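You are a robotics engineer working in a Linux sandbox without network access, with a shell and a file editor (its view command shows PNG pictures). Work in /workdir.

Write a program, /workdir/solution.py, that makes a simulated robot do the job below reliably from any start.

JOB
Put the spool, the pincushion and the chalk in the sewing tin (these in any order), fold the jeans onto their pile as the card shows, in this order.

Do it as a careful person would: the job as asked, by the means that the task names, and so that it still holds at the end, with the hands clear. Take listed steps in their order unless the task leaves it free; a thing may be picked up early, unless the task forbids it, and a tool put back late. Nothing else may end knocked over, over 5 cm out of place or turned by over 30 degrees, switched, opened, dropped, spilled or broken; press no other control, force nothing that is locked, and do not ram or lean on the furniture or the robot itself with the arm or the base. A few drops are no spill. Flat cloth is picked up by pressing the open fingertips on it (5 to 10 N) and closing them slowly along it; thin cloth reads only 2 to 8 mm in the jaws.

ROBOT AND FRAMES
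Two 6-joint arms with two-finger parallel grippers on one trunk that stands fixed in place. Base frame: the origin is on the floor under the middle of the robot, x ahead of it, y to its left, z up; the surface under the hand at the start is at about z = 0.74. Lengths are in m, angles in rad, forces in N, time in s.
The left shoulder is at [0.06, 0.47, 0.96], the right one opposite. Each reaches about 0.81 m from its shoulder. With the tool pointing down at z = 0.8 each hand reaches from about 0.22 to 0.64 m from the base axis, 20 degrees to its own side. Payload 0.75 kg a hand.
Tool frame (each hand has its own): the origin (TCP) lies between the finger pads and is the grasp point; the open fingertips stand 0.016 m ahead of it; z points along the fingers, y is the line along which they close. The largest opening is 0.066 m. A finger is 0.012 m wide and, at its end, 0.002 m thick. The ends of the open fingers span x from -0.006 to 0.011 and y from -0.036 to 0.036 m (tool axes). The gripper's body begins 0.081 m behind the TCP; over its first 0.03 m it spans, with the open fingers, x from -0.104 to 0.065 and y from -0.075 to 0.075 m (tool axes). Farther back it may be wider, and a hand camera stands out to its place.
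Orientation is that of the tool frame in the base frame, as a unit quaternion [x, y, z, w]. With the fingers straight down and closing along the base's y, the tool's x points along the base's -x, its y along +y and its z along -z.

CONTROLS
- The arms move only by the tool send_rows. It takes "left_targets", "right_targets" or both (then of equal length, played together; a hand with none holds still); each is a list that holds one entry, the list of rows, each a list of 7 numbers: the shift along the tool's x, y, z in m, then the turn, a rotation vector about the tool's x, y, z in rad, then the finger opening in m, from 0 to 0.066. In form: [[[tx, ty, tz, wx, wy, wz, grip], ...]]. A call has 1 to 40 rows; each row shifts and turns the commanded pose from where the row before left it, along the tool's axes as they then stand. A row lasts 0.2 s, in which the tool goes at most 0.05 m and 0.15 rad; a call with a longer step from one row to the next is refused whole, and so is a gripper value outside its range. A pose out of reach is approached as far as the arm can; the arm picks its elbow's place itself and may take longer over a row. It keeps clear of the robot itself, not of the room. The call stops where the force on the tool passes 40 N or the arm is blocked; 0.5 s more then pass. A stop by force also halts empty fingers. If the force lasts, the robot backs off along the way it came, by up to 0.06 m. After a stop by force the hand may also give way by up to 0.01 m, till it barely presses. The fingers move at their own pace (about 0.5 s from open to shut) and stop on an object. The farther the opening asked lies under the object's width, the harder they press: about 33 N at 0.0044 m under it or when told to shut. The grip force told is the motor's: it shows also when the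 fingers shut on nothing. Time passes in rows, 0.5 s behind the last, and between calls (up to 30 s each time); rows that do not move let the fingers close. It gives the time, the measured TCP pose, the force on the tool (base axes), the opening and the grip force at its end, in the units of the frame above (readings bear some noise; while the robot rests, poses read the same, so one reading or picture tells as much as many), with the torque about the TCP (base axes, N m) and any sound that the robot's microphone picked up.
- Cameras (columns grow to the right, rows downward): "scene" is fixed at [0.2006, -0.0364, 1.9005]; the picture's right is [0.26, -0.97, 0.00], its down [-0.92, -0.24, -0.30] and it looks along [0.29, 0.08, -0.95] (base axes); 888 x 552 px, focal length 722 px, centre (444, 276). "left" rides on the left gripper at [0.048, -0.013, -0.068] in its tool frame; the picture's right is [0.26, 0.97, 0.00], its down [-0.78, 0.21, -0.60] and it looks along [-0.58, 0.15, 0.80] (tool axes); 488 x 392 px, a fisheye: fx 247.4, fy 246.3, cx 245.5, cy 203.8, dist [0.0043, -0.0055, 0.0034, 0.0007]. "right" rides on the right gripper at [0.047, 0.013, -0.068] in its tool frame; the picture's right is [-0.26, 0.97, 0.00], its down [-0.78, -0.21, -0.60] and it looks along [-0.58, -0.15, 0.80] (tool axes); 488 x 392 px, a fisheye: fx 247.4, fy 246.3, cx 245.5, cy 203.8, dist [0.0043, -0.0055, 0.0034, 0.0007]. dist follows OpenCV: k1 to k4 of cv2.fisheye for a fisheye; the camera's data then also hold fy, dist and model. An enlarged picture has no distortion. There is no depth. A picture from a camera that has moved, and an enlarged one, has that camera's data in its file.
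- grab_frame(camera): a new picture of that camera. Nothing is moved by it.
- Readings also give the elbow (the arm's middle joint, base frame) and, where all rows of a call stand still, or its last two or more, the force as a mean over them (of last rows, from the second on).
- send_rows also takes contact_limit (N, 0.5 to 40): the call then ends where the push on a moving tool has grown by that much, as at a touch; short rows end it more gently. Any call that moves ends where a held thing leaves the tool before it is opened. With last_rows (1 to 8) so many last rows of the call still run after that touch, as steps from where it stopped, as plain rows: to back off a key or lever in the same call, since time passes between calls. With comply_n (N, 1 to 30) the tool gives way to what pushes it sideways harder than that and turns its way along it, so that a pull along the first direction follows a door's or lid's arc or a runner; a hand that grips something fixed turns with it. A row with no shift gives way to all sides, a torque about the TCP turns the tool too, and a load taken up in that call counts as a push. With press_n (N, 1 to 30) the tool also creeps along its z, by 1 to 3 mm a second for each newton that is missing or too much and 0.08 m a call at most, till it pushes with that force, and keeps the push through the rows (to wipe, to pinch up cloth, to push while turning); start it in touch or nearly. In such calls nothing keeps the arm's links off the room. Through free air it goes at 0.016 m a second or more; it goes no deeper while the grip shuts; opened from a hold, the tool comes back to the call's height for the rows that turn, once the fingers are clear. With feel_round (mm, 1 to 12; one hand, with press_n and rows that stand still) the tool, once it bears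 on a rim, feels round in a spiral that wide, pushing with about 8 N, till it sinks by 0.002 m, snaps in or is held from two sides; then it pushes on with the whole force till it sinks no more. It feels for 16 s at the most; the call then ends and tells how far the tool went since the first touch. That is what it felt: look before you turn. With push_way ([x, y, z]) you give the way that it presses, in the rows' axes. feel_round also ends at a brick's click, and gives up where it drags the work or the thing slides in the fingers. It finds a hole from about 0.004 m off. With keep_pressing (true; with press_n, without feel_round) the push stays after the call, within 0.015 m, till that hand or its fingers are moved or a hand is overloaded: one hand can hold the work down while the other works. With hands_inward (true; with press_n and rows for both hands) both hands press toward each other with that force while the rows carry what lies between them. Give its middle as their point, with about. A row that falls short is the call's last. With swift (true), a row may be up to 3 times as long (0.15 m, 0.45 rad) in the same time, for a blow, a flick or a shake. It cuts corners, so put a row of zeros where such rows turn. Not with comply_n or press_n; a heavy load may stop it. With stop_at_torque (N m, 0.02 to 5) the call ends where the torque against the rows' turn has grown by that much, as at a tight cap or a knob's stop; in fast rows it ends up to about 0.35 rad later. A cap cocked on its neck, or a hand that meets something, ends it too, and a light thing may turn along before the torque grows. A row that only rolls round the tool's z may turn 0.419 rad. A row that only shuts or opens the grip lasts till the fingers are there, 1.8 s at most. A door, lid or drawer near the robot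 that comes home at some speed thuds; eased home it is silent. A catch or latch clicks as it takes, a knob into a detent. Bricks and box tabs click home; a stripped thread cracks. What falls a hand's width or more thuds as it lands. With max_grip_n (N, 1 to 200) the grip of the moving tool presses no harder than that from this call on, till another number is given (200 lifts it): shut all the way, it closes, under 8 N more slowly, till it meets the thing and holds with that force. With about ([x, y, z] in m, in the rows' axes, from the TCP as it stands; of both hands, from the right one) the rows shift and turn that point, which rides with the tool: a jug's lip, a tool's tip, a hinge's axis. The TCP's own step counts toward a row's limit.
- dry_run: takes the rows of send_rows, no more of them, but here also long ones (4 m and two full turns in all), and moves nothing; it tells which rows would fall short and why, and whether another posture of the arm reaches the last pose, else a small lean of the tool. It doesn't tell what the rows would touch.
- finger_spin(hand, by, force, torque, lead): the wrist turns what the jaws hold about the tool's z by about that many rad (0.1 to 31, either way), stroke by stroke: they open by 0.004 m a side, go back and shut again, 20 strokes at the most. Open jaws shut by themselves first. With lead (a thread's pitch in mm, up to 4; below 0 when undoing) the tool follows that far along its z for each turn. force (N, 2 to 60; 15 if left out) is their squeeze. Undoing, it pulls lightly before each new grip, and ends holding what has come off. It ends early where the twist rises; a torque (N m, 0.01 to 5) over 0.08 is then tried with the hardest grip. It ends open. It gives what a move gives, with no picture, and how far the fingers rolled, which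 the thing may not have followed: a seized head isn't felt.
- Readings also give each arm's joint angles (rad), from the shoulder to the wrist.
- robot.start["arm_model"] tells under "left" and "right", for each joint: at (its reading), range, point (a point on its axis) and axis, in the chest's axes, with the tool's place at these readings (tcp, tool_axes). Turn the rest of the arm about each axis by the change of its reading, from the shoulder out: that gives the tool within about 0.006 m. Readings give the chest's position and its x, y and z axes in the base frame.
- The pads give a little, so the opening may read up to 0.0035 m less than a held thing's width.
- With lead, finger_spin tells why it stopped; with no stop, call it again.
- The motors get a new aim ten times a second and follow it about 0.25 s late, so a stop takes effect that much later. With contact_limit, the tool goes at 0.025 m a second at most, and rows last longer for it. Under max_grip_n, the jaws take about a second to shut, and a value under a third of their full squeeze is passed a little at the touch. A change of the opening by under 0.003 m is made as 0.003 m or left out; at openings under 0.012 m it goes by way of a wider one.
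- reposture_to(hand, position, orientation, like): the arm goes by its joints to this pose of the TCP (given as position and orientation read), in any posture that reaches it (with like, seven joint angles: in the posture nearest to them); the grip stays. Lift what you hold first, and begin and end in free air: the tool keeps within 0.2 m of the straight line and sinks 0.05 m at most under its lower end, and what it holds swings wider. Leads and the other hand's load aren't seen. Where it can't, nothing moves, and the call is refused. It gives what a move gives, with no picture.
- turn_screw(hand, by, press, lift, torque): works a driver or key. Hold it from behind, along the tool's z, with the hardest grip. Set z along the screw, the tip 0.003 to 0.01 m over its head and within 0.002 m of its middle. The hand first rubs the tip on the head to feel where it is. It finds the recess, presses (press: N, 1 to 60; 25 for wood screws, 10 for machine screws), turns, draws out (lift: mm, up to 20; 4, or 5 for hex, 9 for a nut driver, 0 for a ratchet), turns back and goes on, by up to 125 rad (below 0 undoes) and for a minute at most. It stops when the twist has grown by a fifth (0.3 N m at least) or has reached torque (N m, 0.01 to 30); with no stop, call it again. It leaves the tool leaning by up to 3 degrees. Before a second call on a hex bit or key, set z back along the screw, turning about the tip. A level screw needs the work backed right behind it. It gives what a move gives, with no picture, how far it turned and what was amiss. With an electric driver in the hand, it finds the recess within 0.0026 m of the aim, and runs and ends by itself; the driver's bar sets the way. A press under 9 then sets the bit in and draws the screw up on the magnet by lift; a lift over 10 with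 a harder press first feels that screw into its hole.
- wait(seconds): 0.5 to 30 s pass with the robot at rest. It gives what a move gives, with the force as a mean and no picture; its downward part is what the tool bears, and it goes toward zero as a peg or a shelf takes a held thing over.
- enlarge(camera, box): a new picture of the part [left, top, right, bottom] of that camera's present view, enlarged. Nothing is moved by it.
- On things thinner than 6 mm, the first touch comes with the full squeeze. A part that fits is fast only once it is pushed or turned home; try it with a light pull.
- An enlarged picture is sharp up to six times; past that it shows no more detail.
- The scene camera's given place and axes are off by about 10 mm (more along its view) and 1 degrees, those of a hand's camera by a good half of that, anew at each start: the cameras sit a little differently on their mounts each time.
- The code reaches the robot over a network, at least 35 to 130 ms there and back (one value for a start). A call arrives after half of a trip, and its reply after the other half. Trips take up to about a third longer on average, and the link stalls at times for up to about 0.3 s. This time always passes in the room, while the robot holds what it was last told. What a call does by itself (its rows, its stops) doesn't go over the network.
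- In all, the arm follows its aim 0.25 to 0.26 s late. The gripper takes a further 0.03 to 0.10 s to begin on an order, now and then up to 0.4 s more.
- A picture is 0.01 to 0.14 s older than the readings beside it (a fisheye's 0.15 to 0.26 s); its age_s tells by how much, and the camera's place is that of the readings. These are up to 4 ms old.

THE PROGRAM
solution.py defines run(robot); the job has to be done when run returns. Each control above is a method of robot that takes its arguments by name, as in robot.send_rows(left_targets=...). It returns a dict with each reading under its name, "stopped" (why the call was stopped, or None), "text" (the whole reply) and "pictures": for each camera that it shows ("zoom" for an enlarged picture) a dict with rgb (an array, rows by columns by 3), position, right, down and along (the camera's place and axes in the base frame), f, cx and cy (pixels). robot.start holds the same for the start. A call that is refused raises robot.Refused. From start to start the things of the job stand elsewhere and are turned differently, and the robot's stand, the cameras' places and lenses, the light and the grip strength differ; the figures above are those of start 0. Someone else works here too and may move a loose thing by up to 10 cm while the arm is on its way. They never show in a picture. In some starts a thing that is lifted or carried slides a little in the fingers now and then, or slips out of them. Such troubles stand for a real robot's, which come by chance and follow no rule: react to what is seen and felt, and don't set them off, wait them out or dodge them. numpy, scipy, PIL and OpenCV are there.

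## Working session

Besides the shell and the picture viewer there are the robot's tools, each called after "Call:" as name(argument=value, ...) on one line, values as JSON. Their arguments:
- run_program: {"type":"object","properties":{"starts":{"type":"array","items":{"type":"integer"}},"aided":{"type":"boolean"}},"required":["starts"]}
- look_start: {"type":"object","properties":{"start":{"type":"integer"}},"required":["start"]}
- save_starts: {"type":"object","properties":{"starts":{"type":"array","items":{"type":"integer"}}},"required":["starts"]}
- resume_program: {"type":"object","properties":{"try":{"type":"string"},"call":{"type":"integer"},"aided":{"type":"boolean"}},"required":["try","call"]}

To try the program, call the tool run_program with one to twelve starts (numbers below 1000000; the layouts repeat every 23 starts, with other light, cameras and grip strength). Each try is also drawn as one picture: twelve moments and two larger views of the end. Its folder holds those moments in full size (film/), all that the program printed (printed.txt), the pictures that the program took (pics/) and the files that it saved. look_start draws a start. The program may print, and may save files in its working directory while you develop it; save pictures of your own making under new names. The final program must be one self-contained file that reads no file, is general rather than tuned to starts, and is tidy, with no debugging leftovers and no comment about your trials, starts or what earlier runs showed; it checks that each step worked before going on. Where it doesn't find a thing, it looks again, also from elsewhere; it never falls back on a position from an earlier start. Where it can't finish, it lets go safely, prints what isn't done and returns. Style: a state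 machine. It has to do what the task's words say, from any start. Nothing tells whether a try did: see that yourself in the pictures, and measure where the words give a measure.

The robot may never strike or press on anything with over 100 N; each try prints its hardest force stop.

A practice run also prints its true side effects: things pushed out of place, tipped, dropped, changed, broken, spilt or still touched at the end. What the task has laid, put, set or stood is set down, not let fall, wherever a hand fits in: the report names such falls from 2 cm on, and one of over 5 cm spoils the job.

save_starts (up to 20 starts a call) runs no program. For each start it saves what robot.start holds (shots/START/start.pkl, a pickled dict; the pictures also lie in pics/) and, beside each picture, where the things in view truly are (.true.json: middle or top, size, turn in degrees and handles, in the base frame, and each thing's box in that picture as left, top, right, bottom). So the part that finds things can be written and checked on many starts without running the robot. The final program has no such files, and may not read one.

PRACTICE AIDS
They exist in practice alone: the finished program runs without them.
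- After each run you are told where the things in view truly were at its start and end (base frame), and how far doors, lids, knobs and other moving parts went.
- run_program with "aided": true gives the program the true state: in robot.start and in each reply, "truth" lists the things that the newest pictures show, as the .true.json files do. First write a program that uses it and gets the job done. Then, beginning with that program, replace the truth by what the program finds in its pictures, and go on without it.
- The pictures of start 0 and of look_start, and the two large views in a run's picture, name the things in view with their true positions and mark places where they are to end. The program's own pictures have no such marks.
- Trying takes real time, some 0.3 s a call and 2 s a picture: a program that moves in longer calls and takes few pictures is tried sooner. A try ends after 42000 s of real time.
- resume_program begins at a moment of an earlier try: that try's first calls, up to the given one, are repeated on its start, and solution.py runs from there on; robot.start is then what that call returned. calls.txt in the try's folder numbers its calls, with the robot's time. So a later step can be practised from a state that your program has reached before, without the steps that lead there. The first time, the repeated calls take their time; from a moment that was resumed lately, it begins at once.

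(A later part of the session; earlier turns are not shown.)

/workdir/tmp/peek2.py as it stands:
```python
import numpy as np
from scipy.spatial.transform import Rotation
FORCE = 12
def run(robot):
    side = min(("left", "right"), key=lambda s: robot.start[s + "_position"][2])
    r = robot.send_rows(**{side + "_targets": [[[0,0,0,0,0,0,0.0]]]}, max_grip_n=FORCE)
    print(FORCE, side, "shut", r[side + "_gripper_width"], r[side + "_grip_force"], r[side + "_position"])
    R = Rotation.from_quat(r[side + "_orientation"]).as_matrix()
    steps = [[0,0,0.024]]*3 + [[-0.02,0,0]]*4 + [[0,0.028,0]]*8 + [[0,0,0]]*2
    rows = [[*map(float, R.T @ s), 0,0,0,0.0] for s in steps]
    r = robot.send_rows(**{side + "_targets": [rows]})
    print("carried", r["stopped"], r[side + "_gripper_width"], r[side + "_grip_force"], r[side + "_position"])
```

Call:
resume_program(try="037_start333", call=83)

```text
start 333: the program ran to its end; ended at 98 s after 2 calls; force stops 0; side effects: none; picture: runs/045_start333/film.png
truly, at the start (base frame, m): spool middle [0.573, 0.455, 0.76], turned 19.0 degrees; sewing tin top [0.43, 0.47, 0.744], turned -90.0 degrees; pincushion middle [0.682, -0.431, 0.757], turned -155.0 degrees; chalk middle [0.638, 0.543, 0.75], turned 66.0 degrees; blue jeans middle [0.485, 0.055, 0.744], its own corners (two of the hem, then the upper outer ends) [[0.274, -0.249, 0.749], [0.648, -0.278, 0.749], [0.636, 0.369, 0.748], [0.386, 0.387, 0.751]], the middle of its top edge [0.509, 0.379, 0.742], 100% lying open; sewing tin middle [0.43, 0.47, 0.757], turned -90.0 degrees
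truly, at the end (base frame, m): spool middle [0.492, 0.469, 0.764], turned 21.0 degrees; sewing tin top [0.43, 0.47, 0.744], turned -90.0 degrees; pincushion middle [0.658, -0.451, 0.757], turned -150.0 degrees; chalk middle [0.442, 0.469, 0.754], turned 0.0 degrees; blue jeans middle [0.485, 0.055, 0.744], its own corners (two of the hem, then the upper outer ends) [[0.274, -0.249, 0.749], [0.648, -0.278, 0.749], [0.636, 0.369, 0.748], [0.386, 0.387, 0.751]], the middle of its top edge [0.509, 0.379, 0.742], 100% lying open; sewing tin middle [0.43, 0.47, 0.757], turned -90.0 degrees; folded jeans middle [0.406, -0.429, 0.779], turned -100.0 degrees; folded jeans middle [0.403, -0.426, 0.753], turned -103.0 degrees
28 right shut 0.0466 26.3 [0.6801, -0.4342, 0.7608]
carried stopped in row 5 (right hand): the held thing left the tool; the commanded pose is now the measured one 0.0 20.0 [0.6399, -0.4366, 0.8197]
```

Call:
resume_program(try="037_start327", call=100)

```text
start 327: the program ran to its end; ended at 139 s after 2 calls; force stops 0; side effects: jeans pins is still touched; picture: runs/046_start327/film.png
truly, at the start (base frame, m): spool middle [0.558, 0.435, 0.76], turned -76.0 degrees; sewing tin top [0.43, 0.47, 0.744], turned -90.0 degrees; pincushion middle [0.716, -0.302, 0.757], turned 96.0 degrees; chalk middle [0.651, 0.449, 0.75], turned 43.0 degrees; blue jeans middle [0.443, 0.038, 0.744], its own corners (two of the hem, then the upper outer ends) [[0.253, -0.28, 0.749], [0.628, -0.283, 0.749], [0.573, 0.361, 0.748], [0.321, 0.363, 0.751]], the middle of its top edge [0.445, 0.363, 0.742], 100% lying open; folded jeans middle [0.398, -0.424, 0.779], turned -80.0 degrees; sewing tin middle [0.43, 0.47, 0.757], turned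 -90.0 degrees; folded jeans middle [0.388, -0.42, 0.753], turned -82.0 degrees
truly, at the end (base frame, m): spool middle [0.492, 0.469, 0.764], turned -71.0 degrees; sewing tin top [0.431, 0.468, 0.744], turned -90.0 degrees; pincushion middle [0.361, 0.223, 0.825], turned 126.0 degrees; chalk middle [0.448, 0.467, 0.754], turned -1.0 degrees; blue jeans middle [0.443, 0.038, 0.744], its own corners (two of the hem, then the upper outer ends) [[0.253, -0.28, 0.749], [0.628, -0.283, 0.749], [0.573, 0.362, 0.748], [0.321, 0.363, 0.751]], the middle of its top edge [0.445, 0.363, 0.742], 100% lying open; folded jeans middle [0.398, -0.424, 0.779], turned -80.0 degrees; folded jeans middle [0.388, -0.42, 0.753], turned -82.0 degrees; sewing tin middle [0.431, 0.468, 0.757], turned -90.0 degrees; folding card middle [0.763, 0.153, 0.873], turned -92.0 degrees
28 left shut 0.0465 25.4 [0.4406, 0.0023, 0.7603]
carried None 0.0465 25.1 [0.3606, 0.2222, 0.837]
```

```bash
cd /workdir && cp tmp/peek2.py solution.py
```

```text
(no output)
```

Call:
resume_program(try="037_start333", call=83)

```text
start 333: the program ran to its end; ended at 100 s after 2 calls; force stops 0; side effects: jeans pins is still touched; picture: runs/047_start333/film.png
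truly, at the start (base frame, m): spool middle [0.573, 0.455, 0.76], turned 19.0 degrees; sewing tin top [0.43, 0.47, 0.744], turned -90.0 degrees; pincushion middle [0.682, -0.431, 0.757], turned -155.0 degrees; chalk middle [0.638, 0.543, 0.75], turned 66.0 degrees; blue jeans middle [0.485, 0.055, 0.744], its own corners (two of the hem, then the upper outer ends) [[0.274, -0.249, 0.749], [0.648, -0.278, 0.749], [0.636, 0.369, 0.748], [0.386, 0.387, 0.751]], the middle of its top edge [0.509, 0.379, 0.742], 100% lying open; sewing tin middle [0.43, 0.47, 0.757], turned -90.0 degrees
truly, at the end (base frame, m): spool middle [0.492, 0.469, 0.764], turned 21.0 degrees; sewing tin top [0.43, 0.47, 0.744], turned -90.0 degrees; pincushion middle [0.6, -0.21, 0.826], turned -154.0 degrees; chalk middle [0.442, 0.469, 0.754], turned 0.0 degrees; blue jeans middle [0.485, 0.055, 0.744], its own corners (two of the hem, then the upper outer ends) [[0.274, -0.249, 0.749], [0.648, -0.278, 0.749], [0.636, 0.369, 0.748], [0.386, 0.387, 0.751]], the middle of its top edge [0.509, 0.379, 0.742], 100% lying open; sewing tin middle [0.43, 0.47, 0.757], turned -90.0 degrees; folded jeans middle [0.406, -0.429, 0.779], turned -100.0 degrees; folded jeans middle [0.403, -0.426, 0.753], turned -103.0 degrees; folding card middle [0.799, 0.079, 0.873], turned -98.0 degrees
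12 right shut 0.0467 13.0 [0.6795, -0.4344, 0.7608]
carried None 0.0467 12.3 [0.598, -0.2127, 0.8297]
```

Call:
resume_program(try="037_start327", call=100)

```text
start 327: the program ran to its end; ended at 140 s after 2 calls; force stops 0; side effects: jeans pins is still touched; picture: runs/048_start327/film.png
truly, at the start (base frame, m): spool middle [0.558, 0.435, 0.76], turned -76.0 degrees; sewing tin top [0.43, 0.47, 0.744], turned -90.0 degrees; pincushion middle [0.716, -0.302, 0.757], turned 96.0 degrees; chalk middle [0.651, 0.449, 0.75], turned 43.0 degrees; blue jeans middle [0.443, 0.038, 0.744], its own corners (two of the hem, then the upper outer ends) [[0.253, -0.28, 0.749], [0.628, -0.283, 0.749], [0.573, 0.361, 0.748], [0.321, 0.363, 0.751]], the middle of its top edge [0.445, 0.363, 0.742], 100% lying open; folded jeans middle [0.398, -0.424, 0.779], turned -80.0 degrees; sewing tin middle [0.43, 0.47, 0.757], turned -90.0 degrees; folded jeans middle [0.388, -0.42, 0.753], turned -82.0 degrees
truly, at the end (base frame, m): spool middle [0.492, 0.469, 0.764], turned -71.0 degrees; sewing tin top [0.431, 0.468, 0.744], turned -90.0 degrees; pincushion middle [0.363, 0.222, 0.834], turned 130.0 degrees; chalk middle [0.448, 0.467, 0.754], turned -1.0 degrees; blue jeans middle [0.443, 0.038, 0.744], its own corners (two of the hem, then the upper outer ends) [[0.253, -0.28, 0.749], [0.628, -0.283, 0.749], [0.573, 0.362, 0.748], [0.321, 0.363, 0.751]], the middle of its top edge [0.445, 0.363, 0.742], 100% lying open; folded jeans middle [0.398, -0.424, 0.779], turned -80.0 degrees; folded jeans middle [0.388, -0.42, 0.753], turned -82.0 degrees; sewing tin middle [0.431, 0.468, 0.757], turned -90.0 degrees; folding card middle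 [0.763, 0.153, 0.873], turned -92.0 degrees
12 left shut 0.0471 9.6 [0.4417, 0.0014, 0.7608]
carried None 0.0471 9.6 [0.3608, 0.2217, 0.8374]
```

```bash
cd /workdir && cp tmp/final_v4.py solution.py
```

```text
(no output)
```

```bash
cd /workdir && cmp solution.py tmp/final_v4.py && cmp solution.py runs/037_start331/solution.py && python3 -m py_compile solution.py && echo "identical to the tested file" && grep -nE "open\(|truth|pickle|#D|\.save\(|imwrite" solution.py; grep -n "^import\|^from" solution.py; tail -12 solution.py
```

```text
identical to the tested file
6:from collections import Counter
7:from itertools import product
9:import cv2
10:import numpy as np
11:from scipy import ndimage
12:from scipy.spatial.transform import Rotation
            if self.arms[side].grip == 0.0:
                self.put_down(side)
        self.park()


def run(robot):
    job = Job(robot)
    try:
        job.run()
    except Exception as trouble:    # a failed step, a refused call or a picture that makes no sense
        print(f"Stopped: {trouble}. Not done: {', '.join(job.left_to_do)}.")
        job.let_go_safely()
```

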